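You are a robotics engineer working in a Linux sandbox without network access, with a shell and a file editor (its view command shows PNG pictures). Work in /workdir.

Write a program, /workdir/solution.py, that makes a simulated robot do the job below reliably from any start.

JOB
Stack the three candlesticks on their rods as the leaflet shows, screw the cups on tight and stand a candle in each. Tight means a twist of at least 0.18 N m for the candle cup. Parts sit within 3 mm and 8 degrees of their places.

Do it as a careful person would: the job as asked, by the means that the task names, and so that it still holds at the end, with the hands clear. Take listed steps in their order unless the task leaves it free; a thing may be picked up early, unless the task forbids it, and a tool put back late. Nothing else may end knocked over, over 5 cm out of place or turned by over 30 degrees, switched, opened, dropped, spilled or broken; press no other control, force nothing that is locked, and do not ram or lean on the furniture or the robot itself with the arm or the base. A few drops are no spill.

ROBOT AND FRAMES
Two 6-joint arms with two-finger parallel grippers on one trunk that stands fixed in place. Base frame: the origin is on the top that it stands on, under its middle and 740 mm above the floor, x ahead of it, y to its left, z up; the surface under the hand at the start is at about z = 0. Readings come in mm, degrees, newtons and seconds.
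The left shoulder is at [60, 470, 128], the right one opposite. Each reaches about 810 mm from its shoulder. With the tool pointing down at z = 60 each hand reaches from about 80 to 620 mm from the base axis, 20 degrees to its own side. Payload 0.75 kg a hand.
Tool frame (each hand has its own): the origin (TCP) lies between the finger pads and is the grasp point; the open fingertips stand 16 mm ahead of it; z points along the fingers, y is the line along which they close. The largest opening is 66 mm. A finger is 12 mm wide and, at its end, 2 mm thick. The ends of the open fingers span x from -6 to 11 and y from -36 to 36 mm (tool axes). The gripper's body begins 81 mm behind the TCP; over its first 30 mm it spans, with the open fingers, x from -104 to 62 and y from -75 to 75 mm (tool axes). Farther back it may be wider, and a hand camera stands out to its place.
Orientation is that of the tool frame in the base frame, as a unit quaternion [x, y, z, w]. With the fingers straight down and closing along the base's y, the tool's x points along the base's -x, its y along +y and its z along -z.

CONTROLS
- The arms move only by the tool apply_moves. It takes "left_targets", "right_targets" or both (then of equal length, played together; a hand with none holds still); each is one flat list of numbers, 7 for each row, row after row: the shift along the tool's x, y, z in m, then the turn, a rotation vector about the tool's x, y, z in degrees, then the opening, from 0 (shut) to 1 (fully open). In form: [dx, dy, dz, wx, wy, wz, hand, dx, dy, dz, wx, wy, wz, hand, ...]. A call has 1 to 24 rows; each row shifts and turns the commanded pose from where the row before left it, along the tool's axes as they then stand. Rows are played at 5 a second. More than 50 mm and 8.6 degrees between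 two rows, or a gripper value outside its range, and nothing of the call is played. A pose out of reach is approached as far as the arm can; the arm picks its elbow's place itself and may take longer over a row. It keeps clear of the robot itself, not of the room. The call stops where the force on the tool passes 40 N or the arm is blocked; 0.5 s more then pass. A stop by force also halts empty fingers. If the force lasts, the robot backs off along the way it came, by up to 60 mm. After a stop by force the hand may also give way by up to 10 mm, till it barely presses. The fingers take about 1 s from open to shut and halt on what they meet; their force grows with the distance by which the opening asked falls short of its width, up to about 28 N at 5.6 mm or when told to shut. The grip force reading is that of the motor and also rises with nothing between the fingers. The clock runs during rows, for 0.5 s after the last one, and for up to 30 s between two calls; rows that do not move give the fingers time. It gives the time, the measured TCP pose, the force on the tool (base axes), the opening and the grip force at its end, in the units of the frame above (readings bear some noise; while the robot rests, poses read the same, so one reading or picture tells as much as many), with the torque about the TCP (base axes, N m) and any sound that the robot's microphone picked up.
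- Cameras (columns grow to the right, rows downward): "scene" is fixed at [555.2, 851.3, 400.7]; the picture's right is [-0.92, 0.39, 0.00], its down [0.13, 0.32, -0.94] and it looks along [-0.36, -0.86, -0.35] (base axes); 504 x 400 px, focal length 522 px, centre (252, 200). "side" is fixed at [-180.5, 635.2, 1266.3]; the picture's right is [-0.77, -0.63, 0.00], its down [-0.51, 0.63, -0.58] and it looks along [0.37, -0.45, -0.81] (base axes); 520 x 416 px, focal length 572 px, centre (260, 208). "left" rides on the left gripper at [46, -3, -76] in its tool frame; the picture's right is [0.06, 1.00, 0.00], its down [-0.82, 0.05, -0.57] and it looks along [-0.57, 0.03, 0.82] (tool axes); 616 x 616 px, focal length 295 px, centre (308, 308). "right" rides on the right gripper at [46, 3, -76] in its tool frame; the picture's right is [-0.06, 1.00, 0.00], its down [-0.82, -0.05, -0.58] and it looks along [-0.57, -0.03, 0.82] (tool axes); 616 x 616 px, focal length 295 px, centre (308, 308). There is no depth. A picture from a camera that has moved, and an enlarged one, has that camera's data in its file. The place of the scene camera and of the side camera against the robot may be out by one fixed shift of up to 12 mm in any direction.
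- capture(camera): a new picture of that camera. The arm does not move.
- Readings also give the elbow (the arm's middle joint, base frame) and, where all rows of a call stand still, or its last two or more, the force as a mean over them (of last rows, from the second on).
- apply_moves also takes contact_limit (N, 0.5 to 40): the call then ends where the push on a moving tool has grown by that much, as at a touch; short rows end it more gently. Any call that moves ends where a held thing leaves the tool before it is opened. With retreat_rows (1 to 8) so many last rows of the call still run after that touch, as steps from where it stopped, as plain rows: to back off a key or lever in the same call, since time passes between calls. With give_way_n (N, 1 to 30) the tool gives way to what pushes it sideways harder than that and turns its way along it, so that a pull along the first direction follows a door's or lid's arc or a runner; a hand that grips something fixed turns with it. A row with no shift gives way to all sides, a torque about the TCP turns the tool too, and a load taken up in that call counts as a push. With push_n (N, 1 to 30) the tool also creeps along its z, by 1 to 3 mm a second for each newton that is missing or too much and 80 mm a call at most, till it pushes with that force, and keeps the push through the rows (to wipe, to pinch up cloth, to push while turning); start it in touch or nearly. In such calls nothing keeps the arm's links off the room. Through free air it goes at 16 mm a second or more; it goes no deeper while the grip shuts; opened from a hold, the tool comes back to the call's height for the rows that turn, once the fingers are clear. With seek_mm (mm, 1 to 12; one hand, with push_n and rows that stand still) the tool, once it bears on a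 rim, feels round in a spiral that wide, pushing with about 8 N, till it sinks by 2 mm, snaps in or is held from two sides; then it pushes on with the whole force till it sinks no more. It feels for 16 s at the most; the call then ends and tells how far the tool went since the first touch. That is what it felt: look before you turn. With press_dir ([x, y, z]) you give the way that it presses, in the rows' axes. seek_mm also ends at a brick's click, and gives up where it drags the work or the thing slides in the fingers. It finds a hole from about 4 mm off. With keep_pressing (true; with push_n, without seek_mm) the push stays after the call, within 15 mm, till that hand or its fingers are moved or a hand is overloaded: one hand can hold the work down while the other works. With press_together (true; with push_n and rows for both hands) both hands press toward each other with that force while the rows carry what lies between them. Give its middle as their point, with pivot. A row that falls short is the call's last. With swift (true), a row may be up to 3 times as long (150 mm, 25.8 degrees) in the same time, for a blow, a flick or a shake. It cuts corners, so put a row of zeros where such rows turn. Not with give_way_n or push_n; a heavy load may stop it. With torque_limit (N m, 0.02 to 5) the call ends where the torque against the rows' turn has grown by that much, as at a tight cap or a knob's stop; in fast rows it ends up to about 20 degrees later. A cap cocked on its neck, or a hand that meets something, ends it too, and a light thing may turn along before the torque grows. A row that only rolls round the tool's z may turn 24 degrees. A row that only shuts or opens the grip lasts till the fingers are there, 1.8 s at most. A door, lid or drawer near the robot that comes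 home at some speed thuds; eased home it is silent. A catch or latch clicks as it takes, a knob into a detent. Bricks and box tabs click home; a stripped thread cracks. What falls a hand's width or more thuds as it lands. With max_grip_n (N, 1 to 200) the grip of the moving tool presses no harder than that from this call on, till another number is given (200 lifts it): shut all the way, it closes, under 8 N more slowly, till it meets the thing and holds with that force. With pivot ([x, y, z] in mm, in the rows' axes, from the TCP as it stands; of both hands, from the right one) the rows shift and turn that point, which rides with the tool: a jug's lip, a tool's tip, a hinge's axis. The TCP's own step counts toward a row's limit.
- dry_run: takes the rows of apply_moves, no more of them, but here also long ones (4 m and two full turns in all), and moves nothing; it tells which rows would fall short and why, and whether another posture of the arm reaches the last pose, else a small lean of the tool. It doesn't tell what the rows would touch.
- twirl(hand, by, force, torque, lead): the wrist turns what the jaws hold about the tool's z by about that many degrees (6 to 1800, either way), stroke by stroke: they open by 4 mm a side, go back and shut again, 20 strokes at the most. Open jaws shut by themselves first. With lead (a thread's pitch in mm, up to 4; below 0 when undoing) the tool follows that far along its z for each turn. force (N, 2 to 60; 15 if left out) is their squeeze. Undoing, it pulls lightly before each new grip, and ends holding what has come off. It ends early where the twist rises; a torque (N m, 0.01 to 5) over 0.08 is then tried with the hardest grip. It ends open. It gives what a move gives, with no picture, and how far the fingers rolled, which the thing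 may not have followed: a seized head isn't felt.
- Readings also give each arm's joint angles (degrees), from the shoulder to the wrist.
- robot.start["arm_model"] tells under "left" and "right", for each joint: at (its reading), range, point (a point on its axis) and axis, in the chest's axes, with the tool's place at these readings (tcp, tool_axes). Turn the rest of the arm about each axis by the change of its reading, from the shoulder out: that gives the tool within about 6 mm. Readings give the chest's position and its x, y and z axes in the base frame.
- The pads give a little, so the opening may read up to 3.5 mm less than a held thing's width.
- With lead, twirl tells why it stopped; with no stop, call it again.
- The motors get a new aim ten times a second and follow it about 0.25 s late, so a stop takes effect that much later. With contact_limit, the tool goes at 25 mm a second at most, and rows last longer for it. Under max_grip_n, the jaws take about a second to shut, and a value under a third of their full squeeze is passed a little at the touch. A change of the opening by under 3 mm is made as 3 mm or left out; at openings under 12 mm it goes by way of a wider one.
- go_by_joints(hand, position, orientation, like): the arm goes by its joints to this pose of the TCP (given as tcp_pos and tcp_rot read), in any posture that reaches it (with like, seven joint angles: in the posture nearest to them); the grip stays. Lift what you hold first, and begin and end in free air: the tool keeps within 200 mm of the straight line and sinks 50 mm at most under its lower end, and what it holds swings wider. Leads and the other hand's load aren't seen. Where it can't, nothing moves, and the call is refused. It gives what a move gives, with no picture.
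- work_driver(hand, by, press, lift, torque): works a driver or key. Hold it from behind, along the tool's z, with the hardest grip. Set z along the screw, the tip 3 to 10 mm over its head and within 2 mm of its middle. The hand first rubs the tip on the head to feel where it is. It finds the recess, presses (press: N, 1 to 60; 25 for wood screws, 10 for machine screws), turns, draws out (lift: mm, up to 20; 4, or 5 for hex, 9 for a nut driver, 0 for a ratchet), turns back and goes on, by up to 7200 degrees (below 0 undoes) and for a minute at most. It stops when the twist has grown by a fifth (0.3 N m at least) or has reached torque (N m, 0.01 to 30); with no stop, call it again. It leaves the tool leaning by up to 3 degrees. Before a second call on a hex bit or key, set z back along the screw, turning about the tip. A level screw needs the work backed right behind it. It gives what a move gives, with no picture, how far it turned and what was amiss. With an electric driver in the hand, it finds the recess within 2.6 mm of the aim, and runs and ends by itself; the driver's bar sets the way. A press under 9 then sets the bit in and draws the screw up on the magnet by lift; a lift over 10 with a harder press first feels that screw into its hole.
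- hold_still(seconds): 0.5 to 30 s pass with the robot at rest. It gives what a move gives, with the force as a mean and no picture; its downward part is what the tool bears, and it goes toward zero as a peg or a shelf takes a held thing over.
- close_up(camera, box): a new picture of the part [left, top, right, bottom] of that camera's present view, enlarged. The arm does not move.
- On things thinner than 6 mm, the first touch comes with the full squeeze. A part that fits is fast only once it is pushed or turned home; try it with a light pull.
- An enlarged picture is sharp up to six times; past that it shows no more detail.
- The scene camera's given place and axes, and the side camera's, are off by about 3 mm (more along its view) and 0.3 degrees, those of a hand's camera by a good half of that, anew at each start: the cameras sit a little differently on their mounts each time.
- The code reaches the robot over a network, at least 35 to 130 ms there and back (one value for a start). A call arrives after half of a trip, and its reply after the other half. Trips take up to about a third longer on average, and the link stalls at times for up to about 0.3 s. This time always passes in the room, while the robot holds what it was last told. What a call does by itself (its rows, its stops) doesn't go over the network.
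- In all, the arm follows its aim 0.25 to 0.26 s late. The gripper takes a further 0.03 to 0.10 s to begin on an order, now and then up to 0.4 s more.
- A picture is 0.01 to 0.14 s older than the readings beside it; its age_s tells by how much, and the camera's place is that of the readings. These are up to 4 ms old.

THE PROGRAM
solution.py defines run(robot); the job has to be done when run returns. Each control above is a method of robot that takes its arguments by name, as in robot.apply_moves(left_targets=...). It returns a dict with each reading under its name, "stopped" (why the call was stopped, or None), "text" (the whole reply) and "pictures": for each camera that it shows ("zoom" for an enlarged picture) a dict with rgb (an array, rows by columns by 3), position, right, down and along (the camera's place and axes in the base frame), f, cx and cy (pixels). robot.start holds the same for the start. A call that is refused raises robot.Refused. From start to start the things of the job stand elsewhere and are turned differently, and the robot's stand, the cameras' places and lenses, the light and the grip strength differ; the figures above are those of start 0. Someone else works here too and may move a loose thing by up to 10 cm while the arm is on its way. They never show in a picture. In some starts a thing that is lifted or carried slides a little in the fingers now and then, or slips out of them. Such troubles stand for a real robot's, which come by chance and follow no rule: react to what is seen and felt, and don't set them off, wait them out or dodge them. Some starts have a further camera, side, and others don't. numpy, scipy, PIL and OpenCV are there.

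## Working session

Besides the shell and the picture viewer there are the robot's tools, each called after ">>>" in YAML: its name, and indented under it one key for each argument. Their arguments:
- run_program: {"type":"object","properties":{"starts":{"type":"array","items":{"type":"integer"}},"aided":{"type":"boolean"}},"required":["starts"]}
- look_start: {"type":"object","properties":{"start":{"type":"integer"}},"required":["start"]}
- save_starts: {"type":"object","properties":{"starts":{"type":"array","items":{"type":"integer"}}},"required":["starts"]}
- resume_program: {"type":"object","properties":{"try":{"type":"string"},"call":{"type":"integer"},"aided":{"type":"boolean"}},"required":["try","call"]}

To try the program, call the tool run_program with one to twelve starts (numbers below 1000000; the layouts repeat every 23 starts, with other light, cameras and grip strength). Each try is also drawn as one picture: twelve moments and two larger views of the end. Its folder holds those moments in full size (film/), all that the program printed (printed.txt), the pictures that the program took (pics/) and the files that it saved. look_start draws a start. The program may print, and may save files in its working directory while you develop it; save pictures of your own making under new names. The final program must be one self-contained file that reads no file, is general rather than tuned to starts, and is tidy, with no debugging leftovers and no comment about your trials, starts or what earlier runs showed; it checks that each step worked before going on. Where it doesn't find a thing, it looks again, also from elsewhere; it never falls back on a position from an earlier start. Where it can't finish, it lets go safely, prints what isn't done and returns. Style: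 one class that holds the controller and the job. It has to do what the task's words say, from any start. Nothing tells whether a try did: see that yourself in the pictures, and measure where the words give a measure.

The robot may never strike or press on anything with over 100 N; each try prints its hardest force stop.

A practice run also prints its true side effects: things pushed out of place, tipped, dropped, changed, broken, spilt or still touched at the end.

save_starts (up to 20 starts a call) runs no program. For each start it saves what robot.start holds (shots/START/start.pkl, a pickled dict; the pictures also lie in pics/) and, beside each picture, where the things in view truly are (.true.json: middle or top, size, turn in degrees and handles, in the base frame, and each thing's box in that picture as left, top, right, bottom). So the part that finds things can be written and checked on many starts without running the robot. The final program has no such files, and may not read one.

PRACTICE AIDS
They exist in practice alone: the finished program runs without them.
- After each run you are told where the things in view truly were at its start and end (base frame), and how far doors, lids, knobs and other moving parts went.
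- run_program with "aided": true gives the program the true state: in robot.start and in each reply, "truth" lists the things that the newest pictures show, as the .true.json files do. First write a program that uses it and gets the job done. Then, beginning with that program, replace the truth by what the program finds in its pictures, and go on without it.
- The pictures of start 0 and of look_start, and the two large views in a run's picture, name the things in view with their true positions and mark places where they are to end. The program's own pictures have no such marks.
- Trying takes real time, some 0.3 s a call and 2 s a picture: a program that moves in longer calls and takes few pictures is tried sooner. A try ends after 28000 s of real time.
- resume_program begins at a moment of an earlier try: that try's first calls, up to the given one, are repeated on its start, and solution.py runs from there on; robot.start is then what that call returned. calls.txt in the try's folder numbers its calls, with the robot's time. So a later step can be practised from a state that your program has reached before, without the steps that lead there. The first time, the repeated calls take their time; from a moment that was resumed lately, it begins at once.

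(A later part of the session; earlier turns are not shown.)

```bash
cd /workdir; ls -la . src exp tools tmp | head -120; wc -l src/*.py
```

```text
.:
total 92
drwxr-xr-x 11 agent agent  4096 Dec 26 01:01 .
drwxr-xr-x 22 root  root   4096 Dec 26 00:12 ..
drwx------  3 agent agent  4096 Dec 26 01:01 .config
drwxr-xr-x  2 agent agent  4096 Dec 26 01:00 exp
drwxr-xr-x  2 agent agent  4096 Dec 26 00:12 pics
drwxr-xr-x 24 agent agent  4096 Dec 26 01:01 runs
drwxr-xr-x 25 agent agent  4096 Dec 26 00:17 shots
-rw-r--r--  1 agent agent 43539 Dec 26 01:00 solution.py
drwxr-xr-x  2 agent agent  4096 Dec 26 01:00 src
drwxr-xr-x  3 agent agent  4096 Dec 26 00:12 start0
drwxr-xr-x  2 agent agent  4096 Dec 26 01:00 tmp
drwxr-xr-x  2 agent agent  4096 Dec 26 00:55 tools

exp:
total 32
drwxr-xr-x  2 agent agent 4096 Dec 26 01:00 .
drwxr-xr-x 11 agent agent 4096 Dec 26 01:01 ..
-rw-r--r--  1 agent agent 1637 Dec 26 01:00 e1.py
-rw-r--r--  1 agent agent 5067 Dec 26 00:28 fit0.py
-rw-r--r--  1 agent agent 6957 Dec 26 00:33 fit1.py
-rw-r--r--  1 agent agent 1937 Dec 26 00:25 lib0.py

src:
total 60
drwxr-xr-x  2 agent agent  4096 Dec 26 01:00 .
drwxr-xr-x 11 agent agent  4096 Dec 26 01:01 ..
-rw-r--r--  1 agent agent  9411 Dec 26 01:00 10_head.py
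-rw-r--r--  1 agent agent  3206 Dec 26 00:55 20_model.py
-rw-r--r--  1 agent agent  5514 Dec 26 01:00 25_motion.py
-rw-r--r--  1 agent agent 17051 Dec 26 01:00 30_vision.py
-rw-r--r--  1 agent agent  6718 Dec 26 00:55 40_survey.py

tmp:
total 62336
drwxr-xr-x  2 agent agent     4096 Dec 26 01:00 .
drwxr-xr-x 11 agent agent     4096 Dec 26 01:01 ..
-rw-r--r--  1 agent agent     1364 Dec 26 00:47 c1.py
-rw-r--r--  1 agent agent     1178 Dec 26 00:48 c2.py
-rw-r--r--  1 agent agent     1729 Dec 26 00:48 c3.py
-rw-r--r--  1 agent agent     1045 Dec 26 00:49 c4.py
-rw-r--r--  1 agent agent     3316 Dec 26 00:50 c5.py
-rw-r--r--  1 agent agent      619 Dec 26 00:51 c6.py
-rw-r--r--  1 agent agent    11296 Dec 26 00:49 close.pkl
-rw-r--r--  1 agent agent    41900 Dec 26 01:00 core.py
-rw-r--r--  1 agent agent  2922263 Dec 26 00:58 m.png
-rw-r--r--  1 agent agent  2859856 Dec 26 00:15 m2.png
-rw-r--r--  1 agent agent     1873 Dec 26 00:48 mid.pkl
-rw-r--r--  1 agent agent     1038 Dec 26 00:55 o1.py
-rw-r--r--  1 agent agent     1521 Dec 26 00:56 o2.py
-rw-r--r--  1 agent agent     1257 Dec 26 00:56 o3.py
-rw-r--r--  1 agent agent   629955 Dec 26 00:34 obs.pkl
-rw-r--r--  1 agent agent     2246 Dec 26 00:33 res.pkl
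-rw-r--r--  1 agent agent 28640070 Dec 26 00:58 sv_start23.pkl
-rw-r--r--  1 agent agent 28631765 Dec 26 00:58 sv_start24.pkl
-rw-r--r--  1 agent agent      580 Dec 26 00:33 t1.py
-rw-r--r--  1 agent agent     1638 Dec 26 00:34 t2.py
-rw-r--r--  1 agent agent     1715 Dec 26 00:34 t3.py
-rw-r--r--  1 agent agent      702 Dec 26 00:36 t4.py
-rw-r--r--  1 agent agent     3881 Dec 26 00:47 t5.py
-rw-r--r--  1 agent agent     2854 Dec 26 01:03 top.txt

tools:
total 24
drwxr-xr-x  2 agent agent 4096 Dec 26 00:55 .
drwxr-xr-x 11 agent agent 4096 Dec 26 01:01 ..
-rw-r--r--  1 agent agent  371 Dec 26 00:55 build.py
-rw-r--r--  1 agent agent  490 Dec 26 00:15 montage.py
-rw-r--r--  1 agent agent 1452 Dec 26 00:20 pnp0.py
-rw-r--r--  1 agent agent  540 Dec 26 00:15 truth.py
  209 src/10_head.py
   62 src/20_model.py
  100 src/25_motion.py
  302 src/30_vision.py
  125 src/40_survey.py
  798 total
```

```bash
cd /workdir; cat src/10_head.py src/20_model.py src/25_motion.py
```

```text
"""Builds the candlestick set with two arms and their hand cameras.

The arms survey the table and calibrate themselves on the parts they see. Each part is then
measured from close by, picked up, measured in the fingers, put on its rod and looked at again.
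Lengths are in mm; angles are in radians inside the arm model and in degrees elsewhere.
"""
from functools import lru_cache
from types import SimpleNamespace as Record

import cv2
import numpy as np
from numpy.lib.stride_tricks import sliding_window_view
from scipy.ndimage import gaussian_filter1d
from scipy.spatial.distance import pdist, squareform
from scipy.spatial.transform import Rotation

UP = np.array([0.0, 0.0, 1.0])

# The arms.
SIDE = {"left": 1, "right": -1}
SHOULDER = {hand: np.array([60.0, 470.0 * side, 128.0]) for hand, side in SIDE.items()}
UPPER_ARM, FOREARM, TOOL, BEND = 305.85, 300.0, 199.7, np.radians(11.22)
JOINT_LOW = np.radians([-120, -95, 27, -150, 12, -168])
JOINT_HIGH = np.radians([120, 66, 170, 150, 122, 168])
FULL_GAP, FINGER_TIP, PAD_X, PALM = 66.0, 16.0, 2.0, 81.0
FINGER_CORNER = np.array([8.7, 0.0, 14.5])

# The set. The leaflet's steps name a kind of part and the rods that get one (1 is the middle).
STEPS = [("foot", (0, 1, 2)), ("spool", (1,)), ("large bead", (0, 1, 2)), ("disc", (0, 1, 2)),
         ("small bead", (1,)), ("plate", (0, 1, 2)), ("cup", (0, 1, 2)), ("candle", (0, 2, 1))]
COUNT = {kind: len(rods) for kind, rods in STEPS}
MAT_TOP, PLANK_TOP, RACK_TOP = 9.0, 39.0, 39.0
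PLANK_SIZE, RACK_SIZE = (300.0, 90.0), (150.0, 36.0)
ROD_SPACING, ROD_TIPS = 100.0, (130.0, 185.0, 130.0)
CUP_DEPTH = 16.0


def bored(outside):
    """The section (radius, height about the middle) of a turned part with a chamfered bore."""
    top = outside[-1][1]
    return np.array([(4.5, 1), (5.5, 0), *outside, (5.5, top), (4.5, top - 1)]) - [0, top / 2]


def arc(radius, flat, rise, base, start):
    """A rounded flank that ends in a flat of the given radius."""
    angles = np.linspace(start, 1, 7 - 6 * start) * np.arccos(flat / radius)
    return list(zip(radius * np.cos(angles), base + rise * np.sin(angles) / np.sin(angles[-1])))


SECTION = {
    "foot": bored([(27, 0), (27, 8.4), (25, 10.5), *arc(22, 12, 13.5, 10.5, 0)]),
    "spool": bored([(19, 0), (20, 1), (20, 8), (11, 8), (11, 26), (20, 26), (20, 33), (19, 34)]),
    "large bead": bored(arc(19, 10.15, 16, 16, -1)),
    "disc": bored([(20, 0), (22, 2), (22, 10), (20, 12)]),
    "small bead": bored(arc(14, 9.3, 10.5, 10.5, -1)),
    "plate": bored([(26, 0), (27, 1), (27, 9), (26, 10)]),
    "cup": np.array([(0, -16), (16.1, -16), (16.1, 13.9), (17, 13.9), (17, 16), (12.4, 16),
                     (11.4, 15), (11.4, 0), (0, 0)]),
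    "candle": np.array([(0, -40), (11, -40), (11, 29.6), (3, 40), (0, 40)]),
    "rod": np.array([(0, -30), (4.02, -30), (4.02, -14), (4, -14), (4, -2.7), (2.94, 0), (0, 0)]),
    "ball": np.array([(18.5 * np.sin(t), -18.5 * np.cos(t)) for t in np.linspace(0, np.pi, 17)]),
}
RADIUS = {kind: section[:, 0].max() for kind, section in SECTION.items()}
HALF = {kind: section[:, 1].max() for kind, section in SECTION.items()}
REVERSIBLE = ("spool", "large bead", "disc", "small bead", "plate")

# Colours against the mat: range of brightness, then middle and spread of warmth and of redness.
COLOUR = {
    "foot": (-0.2, 1.0, -0.31, 0.07, -0.01, 0.03),
    "spool": (-0.9, 0.8, -0.38, 0.16, -0.165, 0.06),
    "large bead": (-0.6, 0.8, 0.05, 0.15, -0.035, 0.04),
    "disc": (-1.6, -0.15, -0.42, 0.10, 0.01, 0.06),
    "small bead": (-1.5, 0.2, 0.42, 0.25, 0.36, 0.14),
    "plate": (-0.4, 1.0, -0.42, 0.07, 0.0, 0.03),
    "cup": (-2.4, -0.3, -0.38, 0.13, 0.01, 0.08),
    "candle": (-0.3, 1.0, -0.22, 0.09, -0.03, 0.03),
}

# The plan view of the table: its corner, the size of a cell and the number of cells.
PLAN_CORNER, PLAN_CELL, PLAN_SHAPE = np.array([20.0, -720.0]), 2.5, (576, 296)
MARGIN = 80


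def unit(v):
    v = np.asarray(v, float)
    return v / np.maximum(np.linalg.norm(v, axis=-1, keepdims=True), 1e-9)


def cross(a, b):
    return a[..., [1, 2, 0]] * b[..., [2, 0, 1]] - a[..., [2, 0, 1]] * b[..., [1, 2, 0]]


def turn(axis, angle):
    """Rotation matrices about axis 0, 1 or 2 for an array of angles in radians."""
    angle = np.asarray(angle, float)
    i, j = (axis + 1) % 3, (axis + 2) % 3
    out = np.zeros(angle.shape + (3, 3))
    out[..., axis, axis] = 1
    out[..., i, i] = out[..., j, j] = np.cos(angle)
    out[..., j, i] = np.sin(angle)
    out[..., i, j] = -out[..., j, i]
    return out


def frame(axis, toward=(1, 0.01, 0.02)):
    """Axes with z along `axis` and x as near to `toward` as may be."""
    z = unit(axis)
    y = unit(cross(z, np.asarray(toward, float) + 1e-6))
    return np.array([cross(y, z), y, z]).T


def angle_between(a, b):
    return np.degrees(np.arccos(np.clip(unit(a) @ unit(b), -1, 1)))


def swing(a, b):
    """The least rotation that takes direction a to direction b."""
    return Rotation.from_rotvec(unit(cross(a, b)) * np.radians(angle_between(a, b))).as_matrix()


def cone(axis, width, step):
    """Directions about `step` degrees apart, up to `width` degrees from the axis."""
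    count = int(4 * np.pi / np.radians(step) ** 2)
    z = 1 - (2 * np.arange(count) + 1) / count
    z = z[z > np.cos(np.radians(width))]
    around, r = np.arange(len(z)) * 2.39996, np.sqrt(1 - z * z)
    return np.vstack([unit(axis), np.c_[r * np.cos(around), r * np.sin(around), z] @ frame(axis).T])


def ring(count, span=360):
    """Level directions, evenly spaced."""
    return turn(2, np.radians(np.arange(count) * span / count))[:, :, 0]


def facing_down(heading, lean=0.0):
    """The tool pointing down, its camera behind it and its fingers leaning ahead."""
    return turn(2, np.radians(heading)) @ turn(1, np.pi - np.radians(lean))


def within(section, r, z):
    """Which of the points (r, z) lie inside the section."""
    a, b = section, np.roll(section, -1, 0)
    z = z[..., None]
    slope = (b[:, 0] - a[:, 0]) / np.where(b[:, 1] == a[:, 1], 1, b[:, 1] - a[:, 1])
    crossed = ((a[:, 1] > z) != (b[:, 1] > z)) & (a[:, 0] + (z - a[:, 1]) * slope > r[..., None])
    return crossed.sum(-1) % 2 == 1


@lru_cache(None)
def contour(kind, polar, distance):
    """A turned part's visible creases and silhouette in its own axes: points, tangents and
    the length of picture line that they stand for, summed up."""
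    section = SECTION[kind]
    eye = distance * np.array([max(np.sin(np.radians(polar)), 1e-5), 0, np.cos(np.radians(polar))])
    edge = np.roll(section, -1, 0) - section
    along = unit(edge)
    normal = along[:, ::-1] * [1, -1]
    gap, rows = 0.5 if kind == "rod" else 1.0, []
    for i, (r, z) in enumerate(section):
        if r < 0.3:
            continue
        count = int(r * 2 * np.pi / gap)
        around = (np.arange(count) + 0.5) * 2 * np.pi / count
        before, after = (n[0] * (eye[0] * np.cos(around) - r) + n[1] * (eye[2] - z) > 0
                         for n in (normal[i - 1], normal[i]))
        shown = before | after if along[i - 1] @ along[i] < 0.93 else before != after
        rows += [(r, z, angle, 0, 0, 1) for angle in around[shown]]
        if normal[i, 0] < 0.05:
            continue
        count = max(1, round(np.linalg.norm(edge[i]) / gap))
        r, z = (section[i] + edge[i] * (np.arange(count)[:, None] + 0.5) / count).T
        cosine = (r - normal[i, 1] * (eye[2] - z) / normal[i, 0]) / eye[0]
        rows += [(r[k], z[k], side * np.arccos(cosine[k]), *along[i], 0)
                 for side in (1, -1) for k in np.nonzero(abs(cosine) < 0.95)[0]]
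    r, z, angle, outward, upward, round_ = np.array(rows).T
    c, s = np.cos(angle), np.sin(angle)
    points = np.c_[r * c, r * s, z]
    tangents = np.c_[outward * c - round_ * s, outward * s + round_ * c, upward]
    rays = unit(eye - points)
    sight = points[:, None] + rays[:, None] * np.geomspace(1, 64, 24)[:, None]
    hidden = within(section, np.hypot(sight[..., 0], sight[..., 1]), sight[..., 2]).sum(1) > 1
    shown = ~hidden & ((z > -29.9) | (kind != "rod"))
    apart = squareform(pdist(rays[shown] * distance, "sqeuclidean")) / gap**2
    return points[shown], tangents[shown], np.cumsum(1.4 / np.exp(-apart / 0.6).sum(1))


class CandlestickBuilder:
    """The controller of both arms and the job that they do."""

    def __init__(self, robot):
        self.robot = robot
        self.state = robot.start
        self.random = np.random.default_rng(0)
        self.arms = {hand: self.new_arm(hand) for hand in SIDE}
        self.parts, self.rods, self.sightings = [], [], []
        self.mat = self.plank = self.rack = self.walls = None
        columns, rows = np.meshgrid(np.arange(PLAN_SHAPE[1]), np.arange(PLAN_SHAPE[0]))
        self.cells = np.dstack([columns, rows]) * PLAN_CELL + PLAN_CORNER

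    def new_arm(self, hand):
        picture = self.state["pictures"][hand]
        position, rotation = self.read_pose(hand)
        left, _, right = np.linalg.svd(self.camera_axes(picture) @ rotation)
        return Record(
            eye=(picture["position"] - position) @ rotation, gaze=left @ right,
            eye_shift=np.zeros(3), errors=np.zeros((4, 6)), mat_colour=np.zeros(3),
            fingers=np.zeros(picture["rgb"].shape[:2], bool), lens=picture,
            command=None, synced=False, heading=np.ones(6), bias=np.zeros((2, 6)), gap=FULL_GAP,
            load=None, parked=False)

    # ---- The arm model -------------------------------------------------------------------

    @staticmethod
    def links(hand, q):
        """Elbow, wrist, TCP and tool axes of a flawless arm at joint angles q."""
        waist = turn(2, q[..., 0])
        elbow = SHOULDER[hand] + (waist @ turn(1, q[..., 1] + BEND))[..., 2] * UPPER_ARM
        forearm = waist @ turn(1, q[..., 1] + q[..., 2] - np.pi / 2)
        wrist = elbow + forearm[..., 0] * FOREARM
        tool = forearm @ turn(0, q[..., 3]) @ turn(1, q[..., 4]) @ turn(0, q[..., 5])
        tool = tool @ turn(1, np.pi / 2)
        return elbow, wrist, wrist + tool[..., 2] * TOOL, tool

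    @staticmethod
    def angles(hand, position, rotation):
        """Joint angles of a flawless arm; out of reach, its elbow comes out straight."""
        x, y, z = np.moveaxis(position - rotation[..., 2] * TOOL - SHOULDER[hand], -1, 0)
        span = np.sqrt(x * x + y * y + z * z)
        inner = np.clip((UPPER_ARM**2 + span**2 - FOREARM**2) / (2 * UPPER_ARM * span), -1, 1)
        knee = np.clip((UPPER_ARM**2 + FOREARM**2 - span**2) / (2 * UPPER_ARM * FOREARM), -1, 1)
        waist = np.arctan2(y, x)
        shoulder = np.arctan2(np.hypot(x, y), z) - np.arccos(inner) - BEND
        elbow = BEND + np.pi - np.arccos(knee)
        forearm = turn(2, waist) @ turn(1, shoulder + elbow - np.pi / 2)
        m = np.swapaxes(forearm, -1, -2) @ rotation @ turn(1, -np.pi / 2)
        return np.stack([waist, shoulder, elbow, np.arctan2(m[..., 1, 0], -m[..., 2, 0]),
                         np.arccos(np.clip(m[..., 0, 0], -1, 1)),
                         np.arctan2(m[..., 0, 1], m[..., 0, 2])], -1)

    def pose(self, hand, q, errors=None):
        """Where the tool truly is when the joints read q."""
        errors = self.arms[hand].errors if errors is None else errors
        true = q + errors[0] + errors[1] * np.sin(q) + errors[2] * np.cos(q)
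        position, rotation = self.links(hand, true)[2:]
        base = Rotation.from_rotvec(errors[3, :3]).as_matrix()
        position = (position - SHOULDER[hand]) @ base.T + SHOULDER[hand] + errors[3, 3:]
        return position, base @ rotation

    def solve(self, hand, position, rotation):
        """The joint readings that put the tool at a true pose, and whether they can be had."""
        errors = self.arms[hand].errors
        base = Rotation.from_rotvec(errors[3, :3]).as_matrix()
        position = (position - SHOULDER[hand] - errors[3, 3:]) @ base + SHOULDER[hand]
        q = true = self.angles(hand, position, base.T @ rotation)
        for _ in range(3):
            q = true - errors[0] - errors[1] * np.sin(q) - errors[2] * np.cos(q)
        usable = ((q > JOINT_LOW) & (q < JOINT_HIGH)).all(-1) & (true[..., 2] > JOINT_LOW[2] - 0.04)
        return q, usable

    def read_pose(self, hand):
        return (np.array(self.state[hand + "_tcp_pos"]),
                Rotation.from_quat(self.state[hand + "_tcp_rot"]).as_matrix())

    def joints(self, hand):
        return self.angles(hand, *self.read_pose(hand))

    def tool(self, hand):
        return self.pose(hand, self.joints(hand))

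    def finger_gap(self, hand):
        return self.state[hand + "_finger_gap"]

    # ---- Moving the soft joints ----------------------------------------------------------

    @staticmethod
    def lag(q, heading):
        """How far the joints rest from their command, by their load and the way they moved."""
        elbow = UPPER_ARM * np.sin(q[1] + BEND)
        lean = np.sin(q[1] + q[2] + q[4])
        load = (2.46 * elbow + 1.5 * FOREARM * np.sin(q[1] + q[2]) + 77 * lean) / 100
        sag = np.array([0, 0.135 + 0.1425 * load, 0.35, 0, 0.6 * lean, 0])
        play = np.array([0.15, 0.485 + 0.0625 * load, 0.38, 0.12, 0.22, 0.25])
        return np.radians(sag - play * heading)

    def step_sizes(self, hand, path):
        """The length of each step of a joint path, as a share of the longest row."""
        position, rotation = self.links(hand, path)[2:]
        turns = Rotation.from_matrix(np.swapaxes(rotation[:-1], 1, 2) @ rotation[1:]).magnitude()
        shifts = np.linalg.norm(np.diff(position, axis=0), axis=1)
        return np.maximum(shifts / 48, np.degrees(turns) / 8.2)

    def paced(self, hand, corners, speed, ease=True):
        """A joint path through the corners, in steps of at most `speed` rows."""
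        path = np.vstack([np.linspace(a, b, 8, endpoint=False)
                          for a, b in zip(corners, corners[1:])] + [corners[-1]])
        run = np.r_[0, np.cumsum(self.step_sizes(hand, path) + 1e-9)]
        count = np.arange(1, int(run[-1] / speed) + (4 if ease else 2))
        pace = np.minimum(np.minimum(count, count[::-1] * 0.75), 3) if ease else count * 0 + 1.0
        marks = np.cumsum(pace) / pace.sum() * run[-1]
        return np.array([np.interp(marks, run, column) for column in path.T]).T

    def play(self, hand, commands, **options):
        """Sends commanded joint angles as rows; gives the reason if the robot stopped."""
        arm = self.arms[hand]
        commands = np.vstack([arm.command, commands])
        counts = np.ceil(self.step_sizes(hand, commands) * 1.02 + 1e-6).astype(int)
        commands = np.vstack([arm.command] + [np.linspace(a, b, count + 1)[1:] for a, b, count
                                              in zip(commands, commands[1:], counts)])
        position, rotation = self.links(hand, commands)[2:]
        back = np.swapaxes(rotation[:-1], 1, 2)
        rows = np.c_[np.einsum("nij,nj->ni", back, np.diff(position, axis=0)) / 1000,
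                     Rotation.from_matrix(back @ rotation[1:]).as_rotvec(degrees=True),
                     np.full(len(back), arm.gap / FULL_GAP)]
        arm.parked, arm.command = False, commands[-1]
        for first in range(0, len(rows), 24):
            targets = {hand + "_targets": rows[first:first + 24].ravel().tolist()}
            self.state = self.robot.apply_moves(**targets, **options)
            if self.state["stopped"]:
                arm.command, arm.synced = self.joints(hand), False
                return self.state["stopped"]
        return None

    def drive(self, hand, corners, speed=0.8, free=True, **options):
        """Takes the joints through the corners, making up for their sag and their play.

        In free air, what is left over at the end corrects the next move in the same direction.
        """
        arm, start, joint = self.arms[hand], self.joints(hand), np.arange(6)
        if np.abs(corners[-1] - start).max() > 0.3:
            arm.bias *= 0.3
        farthest, commands = start, []
        for q in self.paced(hand, [start, *corners], speed):
            ahead = (q - farthest) * arm.heading
            arm.heading = np.where(ahead < -0.0007, -arm.heading, arm.heading)
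            farthest = np.where((ahead > 0) | (ahead < -0.0007), q, farthest)
            commands.append(q - self.lag(q, arm.heading) - arm.bias[1 * (arm.heading > 0), joint])
        stopped = self.play(hand, commands + commands[-1:], **options)
        if free and not stopped:
            miss = np.clip(self.joints(hand) - corners[-1], -0.02, 0.02)
            arm.bias[1 * (arm.heading > 0), joint] += miss
        return stopped

    def line(self, hand, position, rotation=None, speed=0.4, **options):
        """Moves the tool straight to a true pose."""
        start, facing = self.tool(hand)
        turned = Rotation.from_matrix((facing if rotation is None else rotation) @ facing.T)
        shares = np.linspace(0, 1, int(np.linalg.norm(position - start) / 10) + 2)[1:, None]
        facings = Rotation.from_rotvec(shares * turned.as_rotvec()).as_matrix() @ facing
        corners = self.solve(hand, start + shares * (position - start), facings)[0]
        corners[:, 2] = np.maximum(corners[:, 2], JOINT_LOW[2] - 0.1)
        return self.drive(hand, list(corners), speed, **options)

    def sync(self, hand):
        """Makes the commanded pose known again, in free air."""
        arm, q = self.arms[hand], self.joints(hand)
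        arm.command = q - self.lag(q, 0)
        position, rotation = self.links(hand, arm.command)[2:]
        try:
            self.state = self.robot.go_by_joints(
                hand=hand, position=position.tolist(), like=self.state[hand + "_joint angles"],
                orientation=Rotation.from_matrix(rotation).as_quat().tolist())
            arm.synced = not self.state["stopped"]
        except self.robot.Refused:
            arm.command = q
        arm.bias[:] = 0

    def set_gap(self, hand, gap):
        """Opens or shuts the fingers and waits for them."""
        arm = self.arms[hand]
        arm.gap = min(gap, FULL_GAP)
        self.play(hand, [arm.command] * 2)
```

```bash
cd /workdir; cat src/30_vision.py
```

```text
    # ---- Pictures ------------------------------------------------------------------------

    @staticmethod
    def camera_axes(picture):
        return np.array([picture["right"], picture["down"], picture["along"]])

    def view_of(self, hand, picture):
        """A picture, with the joint readings that its camera's place implies."""
        arm = self.arms[hand]
        rotation = self.camera_axes(picture).T @ arm.gaze
        q = self.angles(hand, picture["position"] - rotation @ arm.eye, rotation)
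        view = Record(hand=hand, q=q, rgb=picture["rgb"], f=picture["f"],
                      middle=np.array([picture["cx"], picture["cy"]]))
        return self.register(view)

    def capture(self, hand):
        return self.view_of(hand, self.robot.capture(camera=hand)["pictures"][hand])

    def enlarge(self, hand, centre, reach):
        """An enlarged picture of all within `reach` of a point; None if that is out of view."""
        lens = self.view_of(hand, self.arms[hand].lens)
        lens.q = self.joints(hand)
        size = lens.rgb.shape[0]
        middle = self.project(self.register(lens), centre)
        if self.depth(lens, centre) < 40 or middle.min() < 0 or middle.max() > size:
            return None
        rim = self.project(lens, centre + reach * ring(12) @ frame(centre - lens.eye).T)
        side = int(np.clip(np.ptp(rim, axis=0).max(), size / 6 + 1, size))
        corner = np.clip((rim.min(0) + rim.max(0) - side) / 2, 0, size - side).astype(int)
        reply = self.robot.close_up(camera=hand, box=[*corner.tolist(), *(corner + side).tolist()])
        return self.view_of(hand, reply["pictures"]["zoom"])

    def register(self, view):
        """Gives the view its camera's true place, as far as the calibration knows it."""
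        arm = self.arms[view.hand]
        view.tcp, view.tool = self.pose(view.hand, view.q)
        view.eye = view.tcp + view.tool @ (arm.eye + arm.eye_shift)
        view.axes = arm.gaze @ view.tool.T
        return view

    @staticmethod
    def project(view, points):
        seen = (points - view.eye) @ view.axes.T
        return seen[..., :2] / np.maximum(seen[..., 2:], 1e-3) * view.f + view.middle

    @staticmethod
    def ray(view, pixel):
        return np.append((pixel - view.middle) / view.f, 1) @ view.axes

    @staticmethod
    def depth(view, points):
        return (points - view.eye) @ view.axes[2]

    def cut_out(self, view, centre, reach, grain):
        """The picture within `reach` of a point, with pixels no finer than `grain` mm."""
        corners = self.project(view, centre + reach * cone(UP, 180, 40))
        size = np.array(view.rgb.shape[1::-1])
        low = np.clip(corners.min(0) - 4, 0, size - 16).astype(int)
        high = np.clip(corners.max(0) + 4, low + 16, size).astype(int)
        rgb = view.rgb[low[1]:high[1], low[0]:high[0]]
        scale = min(1.0, max(self.depth(view, centre) / view.f / grain, 0.1))
        rgb = cv2.resize(rgb, None, fx=scale, fy=scale, interpolation=cv2.INTER_AREA)
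        return Record(**{**vars(view), "rgb": rgb, "f": view.f * scale,
                         "middle": (view.middle - low) * scale})

    def tint(self, view):
        """Brightness, warmth and redness of each pixel against the mat."""
        r, g, b = cv2.split(np.log(cv2.blur(view.rgb.astype(np.float32), (3, 3)) + 8))
        tint = np.dstack([(r + g + b) / 3, r - b, r - g - 0.45 * (r - b)])
        return tint - self.arms[view.hand].mat_colour.astype(np.float32)

    @staticmethod
    def likeness(tint, kind):
        dark, bright, warm, warm_spread, red, red_spread = COLOUR[kind]
        off = ((tint[..., 1] - warm) / warm_spread) ** 2 + ((tint[..., 2] - red) / red_spread) ** 2
        return np.exp(-off / 2) * ((tint[..., 0] > dark) & (tint[..., 0] < bright))

    def flatten(self, view, image, height, farthest=520):
        """An image laid onto the plan view at some height, and the cells that it covers."""
        points = np.dstack([self.cells, np.full(PLAN_SHAPE, height)])
        pixels = (self.project(view, points) - 0.5).astype(np.float32)
        free = cv2.remap(np.uint8(~self.arms[view.hand].fingers), pixels, None, cv2.INTER_NEAREST)
        covered = (free > 0) & (np.linalg.norm(points - view.eye, axis=-1) < farthest)
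        return cv2.remap(image.astype(np.float32), pixels, None, cv2.INTER_LINEAR), covered

    # ---- Fitting a part's outline to a picture -------------------------------------------

    def outline(self, view, kind, centre, axis, gap=2.0):
        """A part's outline: offsets from its centre, pixels and their normals."""
        sight = view.eye - centre
        axes = frame(axis, sight)
        distance = 1.25 ** round(np.log(np.linalg.norm(sight)) / np.log(1.25))
        points, tangents, length = contour(kind, 3 * round(angle_between(sight, axis) / 3), distance)
        taken = np.searchsorted(length, np.arange(gap / 2, length[-1], gap))
        points, tangents = points[taken] @ axes.T, tangents[taken] @ axes.T
        pixels = self.project(view, centre + points)
        ahead = unit(self.project(view, centre + points + tangents * 0.1) - pixels)
        return points, pixels, ahead[:, ::-1] * [1, -1]

    @staticmethod
    def edges(view, blur):
        """Edge strength times the cosine and the sine of twice the edge's direction."""
        light = cv2.GaussianBlur(np.log(view.rgb.astype(np.float32) + 25), (0, 0), blur)
        gx, gy = cv2.Scharr(light, -1, 1, 0) / 32, cv2.Scharr(light, -1, 0, 1) / 32
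        cosine, sine = (gx * gx - gy * gy).mean(2), (2 * gx * gy).mean(2)
        power = np.hypot(cosine, sine) + 1e-12
        around = cv2.blur(np.sqrt(power), (7, 7))
        ridge = np.maximum(np.sqrt(power) - 0.8 * around, 0)
        weight = ridge / (ridge + max(0.006, np.median(around)) + 0.5 * around) / power
        return cosine * weight, sine * weight

    def soft_edges(self, view):
        return [np.pad(cv2.GaussianBlur(m, (0, 0), 1), MARGIN) for m in self.edges(view, 0.8)]

    @staticmethod
    def doubled(normals):
        return normals[:, 0] ** 2 - normals[:, 1] ** 2, 2 * normals[:, 0] * normals[:, 1]

    def sweep(self, edges, pixels, normals, reach):
        """The best score of an outline shifted by up to `reach` pixels, and that shift."""
        at = np.floor(pixels).astype(int) - reach + MARGIN
        inside = ((at >= 0) & (at < np.array(edges[0].shape[::-1]) - 2 * reach)).all(1)
        size = (2 * reach + 1,) * 2
        scores = sum(np.tensordot(weight[inside].astype(np.float32),
                                  sliding_window_view(m, size)[at[inside, 1], at[inside, 0]], 1)
                     for m, weight in zip(edges, self.doubled(normals)))
        row, column = np.unravel_index(scores.argmax(), size)
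        return scores[row, column] / len(pixels), np.array([column, row]) - reach

    def refine(self, view, edges, kind, centre, axis, spreads, upright=False):
        """Moves and turns an outline onto the edges."""
        size, half = np.linalg.norm(SECTION[kind], axis=1).max(), 30
        for spread in spreads:
            points, pixels, normals = self.outline(view, kind, centre, axis)
            scale = spread * view.f / self.depth(view, centre)
            step = max(0.35, scale / 10)
            across = pixels[:, None] + normals[:, None] * np.arange(-half, half + 1)[:, None] * step
            across = (across - 0.5).astype(np.float32)
            profiles = sum(cv2.remap(m, across, None, cv2.INTER_LINEAR) * weight[:, None]
                           for m, weight in zip(edges, self.doubled(normals)))
            sight = centre - view.eye
            shifts = np.array([*frame(sight).T[:2], sight / RADIUS[kind]])
            tilts = frame(axis).T[:2] / size * (not upright)
            moves = [*shifts, cross(tilts[0], points), cross(tilts[1], points)]
            slopes = np.array([((self.project(view, centre + points + m * 0.01) - pixels)
                                * normals).sum(1) for m in moves]) * 100 / step
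            values, vectors = np.linalg.eigh(slopes @ slopes.T / len(points))
            whiten = (vectors / np.sqrt(values + values.max() * 0.03)).T
            rows, best = np.arange(len(points)), np.zeros(5)

            def score(trials, table):
                whole, rest = np.divmod(np.clip(trials @ slopes + half, 0, 2 * half - 1e-3), 1)
                whole = whole.astype(int)
                return (table[rows, whole] * (1 - rest) + table[rows, whole + 1] * rest).mean(-1)

            for width in np.geomspace(scale / step * 0.35, 0.15, 8):
                trials = best + self.random.normal(size=(100, 5)) @ whiten * width
                table = gaussian_filter1d(profiles, max(width * 1.2, 0.7), axis=1)
                best = trials[np.argsort(-score(trials, table))[:10]].mean(0)
            centre = centre + best[:3] @ shifts
            axis = unit(axis + cross(best[3:] @ tilts, axis))
        quality = score(best, profiles)
        return Record(kind=kind, centre=centre, axis=axis, score=quality,
                      evidence=(quality - 0.15) * len(points))

    def locate(self, view, kind, guess, axes, reach, scales=(0.95, 1, 1.05), upright=False):
        """The pose near a guess, and about one of the axes, that fits the picture best."""
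        extent = np.linalg.norm(SECTION[kind], axis=1).max() * 1.15 + reach
        coarse = self.cut_out(view, guess, extent, 0.3 if kind == "rod" else 0.7)
        edges, depth = self.soft_edges(coarse), self.depth(view, guess)
        reach = min(int(reach * coarse.f / depth) + 1, MARGIN - 10)
        trials = []
        for scale in scales:
            centre = view.eye + (guess - view.eye) * scale
            for axis in axes:
                _, pixels, normals = self.outline(coarse, kind, centre, axis, 3.5)
                score, shift = self.sweep(edges, pixels, normals, reach)
                ray = self.ray(coarse, self.project(coarse, centre) + shift)
                trials.append((score * np.sqrt(len(pixels)), view.eye + ray * depth * scale, axis))
        trials.sort(key=lambda trial: -trial[0])
        fine = self.cut_out(view, trials[0][1], extent, 0.08 if kind == "rod" else 0.15)
        edges = self.edges(fine, 1.0 if depth / fine.f < 0.5 else 0.8)
        first = 0.6 if kind == "rod" else 1.2
        fit = max((self.refine(fine, edges, kind, *trial[1:], (first,), upright)
                   for trial in trials[:5]), key=lambda fit: fit.evidence)
        fit = self.refine(fine, edges, kind, fit.centre, fit.axis, (first * 0.7, first * 0.35), upright)
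        if kind in REVERSIBLE and fit.axis[2] < 0:
            fit.axis = -fit.axis
        fit.colour = self.colour_match(coarse, kind, fit.centre, fit.axis)
        fit.view, fit.seen = view, view.axes @ (fit.centre - view.eye)
        fit.seen_axis = view.axes @ fit.axis
        return fit

    def inspect(self, hand, kind, guess, axes, reach, **options):
        """Takes an enlarged picture of a part and fits its pose; None if it is not there."""
        view = self.enlarge(hand, guess, np.linalg.norm(SECTION[kind], axis=1).max() + reach)
        fit = view and self.locate(view, kind, guess, axes, reach, **options)
        return fit if fit and fit.score > 0.2 and fit.colour > 0.15 else None

    def colour_match(self, view, kind, centre, axis):
        """How well the colours within an outline suit the kind of part, from 0 to 1."""
        mask = np.zeros(view.rgb.shape[:2], np.uint8)
        pixels = self.outline(view, kind, centre, axis, 4.0)[1]
        cv2.fillConvexPoly(mask, cv2.convexHull(np.clip(pixels, -999, 1999).astype(np.int32)), 1)
        if kind not in COLOUR or not mask.any():
            return 1.0
        return float(self.likeness(self.tint(view)[mask > 0], kind).mean())

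    # ---- Finding parts in a wide picture -------------------------------------------------

    def patches(self, view, likeness, radius, height):
        """Places where a patch of about that radius stands out in a likeness map."""
        plan, covered = self.flatten(view, likeness, height)
        plan = plan * covered
        inner, outer = (round(radius * k / PLAN_CELL) | 1 for k in (1.5, 3.6))
        contrast = cv2.blur(plan, (inner, inner)) - cv2.blur(plan, (outer, outer))
        contrast = cv2.GaussianBlur(contrast, (0, 0), 1.5)
        peaks = (contrast > 0.17) & (contrast == cv2.dilate(contrast, np.ones((outer, outer))))
        return [np.append(cell, height) for cell in self.cells[peaks & covered]]

    def round_shapes(self, view):
        """Places where the edges show a ball of a large bead's size."""
        edges, found = self.soft_edges(view), []
        covered = self.flatten(view, view.rgb[..., 0], 20.0)[1]
        near = cv2.dilate(np.uint8(covered), np.ones((21, 21)))[::24, ::24] > 0
        for cell in self.cells[::24, ::24][near]:
            centre = np.append(cell, 22.0)
            depth = max(self.depth(view, centre), 60)
            outline = self.outline(view, "ball", centre, view.eye - centre, 3.0)
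            score, shift = self.sweep(edges, *outline[1:], min(int(36 * view.f / depth), 60))
            ray = self.ray(view, self.project(view, centre) + shift)
            point = view.eye + ray * (22.0 - view.eye[2]) / min(ray[2], -0.1)
            if score > 0.11 and all(np.linalg.norm(point - other) > 10 for other in found):
                found.append(point)
        return found

    @staticmethod
    def postures(kind):
        """The axes about which a loose part of this kind can rest."""
        if kind == "candle":
            return np.vstack([cone(UP, 30, 8), ring(45)])
        axes = [cone(UP, 30, 13)]
        if kind not in REVERSIBLE:
            axes.append(-UP)
        if kind not in ("foot", "disc", "plate"):
            axes.append(ring(18) if kind == "cup" else ring(9, 180))
        return np.vstack(axes)

    def guesses(self, view, kind, tint):
        """Where a part of this kind may be: a centre, the axes to try and how far to search."""
        likeness, axes = self.likeness(tint, kind), self.postures(kind)
        if kind == "candle":
            return ([(tip - UP * 34, axes[axes[:, 2] > 0.5], 22)
                     for tip in self.patches(view, likeness, 10, MAT_TOP + 72)]
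                    + [(middle, axes[axes[:, 2] < 0.5], 32)
                       for middle in self.patches(view, likeness, 16, 13.0)])
        if kind == "large bead":
            smooth = cv2.blur(likeness, (15, 15))
            pixels = [(p, np.clip(self.project(view, p), 0, len(smooth) - 1).astype(int))
                      for p in self.round_shapes(view)]
            return [(p, axes, 6) for p, (column, row) in pixels if smooth[row, column] > 0.35]
        places = self.patches(view, likeness, RADIUS[kind], MAT_TOP - 2 + HALF[kind])
        return [(place, axes, 10) for place in places]

    def in_sight(self, view, fit):
        """The share of a part's outline that is in the picture and clear of the fingers."""
        fingers = self.arms[view.hand].fingers
        pixels = self.outline(view, fit.kind, fit.centre, fit.axis, 4.0)[1]
        inside = ((pixels > 0) & (pixels < fingers.shape[::-1])).all(1)
        column, row = pixels[inside].astype(int).T
        return (~fingers[row, column]).sum() / len(pixels)

    @staticmethod
    def distinct(fits):
        """Of the fits that lie on one line of sight, the best."""
        kept = []
        for fit in sorted(fits, key=lambda fit: -fit.evidence * fit.colour ** 0.5):
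            if all(np.linalg.norm(cross(unit(fit.seen), other.seen)) > 16 for other in kept):
                kept.append(fit)
        return kept

    def spot(self, view, kinds, wanted=lambda point: True):
        """The parts of these kinds in the wide picture just taken, each confirmed enlarged."""
        tint, rough, sure = self.tint(view), [], []
        for kind in kinds:
            for guess, axes, reach in self.guesses(view, kind, tint):
                if 70 < guess[0] < 600 and abs(guess[1]) < 650 and wanted(guess):
                    fit = self.locate(view, kind, guess, axes, reach, (0.95, 1.03))
                    if (fit.score > 0.235 and fit.colour > 0.2 and self.in_sight(view, fit) > 0.8
                            and np.linalg.norm(fit.seen) < 480):
                        rough.append(fit)
        for fit in self.distinct(rough):
            close = self.enlarge(view.hand, fit.centre, HALF[fit.kind] + RADIUS[fit.kind] + 8)
            if close is None:
                continue
            rivals = [other for other in rough if other.evidence > 0.6 * fit.evidence
                      and np.linalg.norm(cross(unit(fit.seen), other.seen)) < 16]
            for rival in {other.kind: other for other in rivals + [fit]}.values():
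                axes = np.vstack([rival.axis, self.postures(rival.kind)])
                sure.append(self.locate(close, rival.kind, rival.centre, axes, 8, (0.97, 1.02)))
        return self.distinct([fit for fit in sure if fit.score > 0.22 and fit.colour > 0.2])
```

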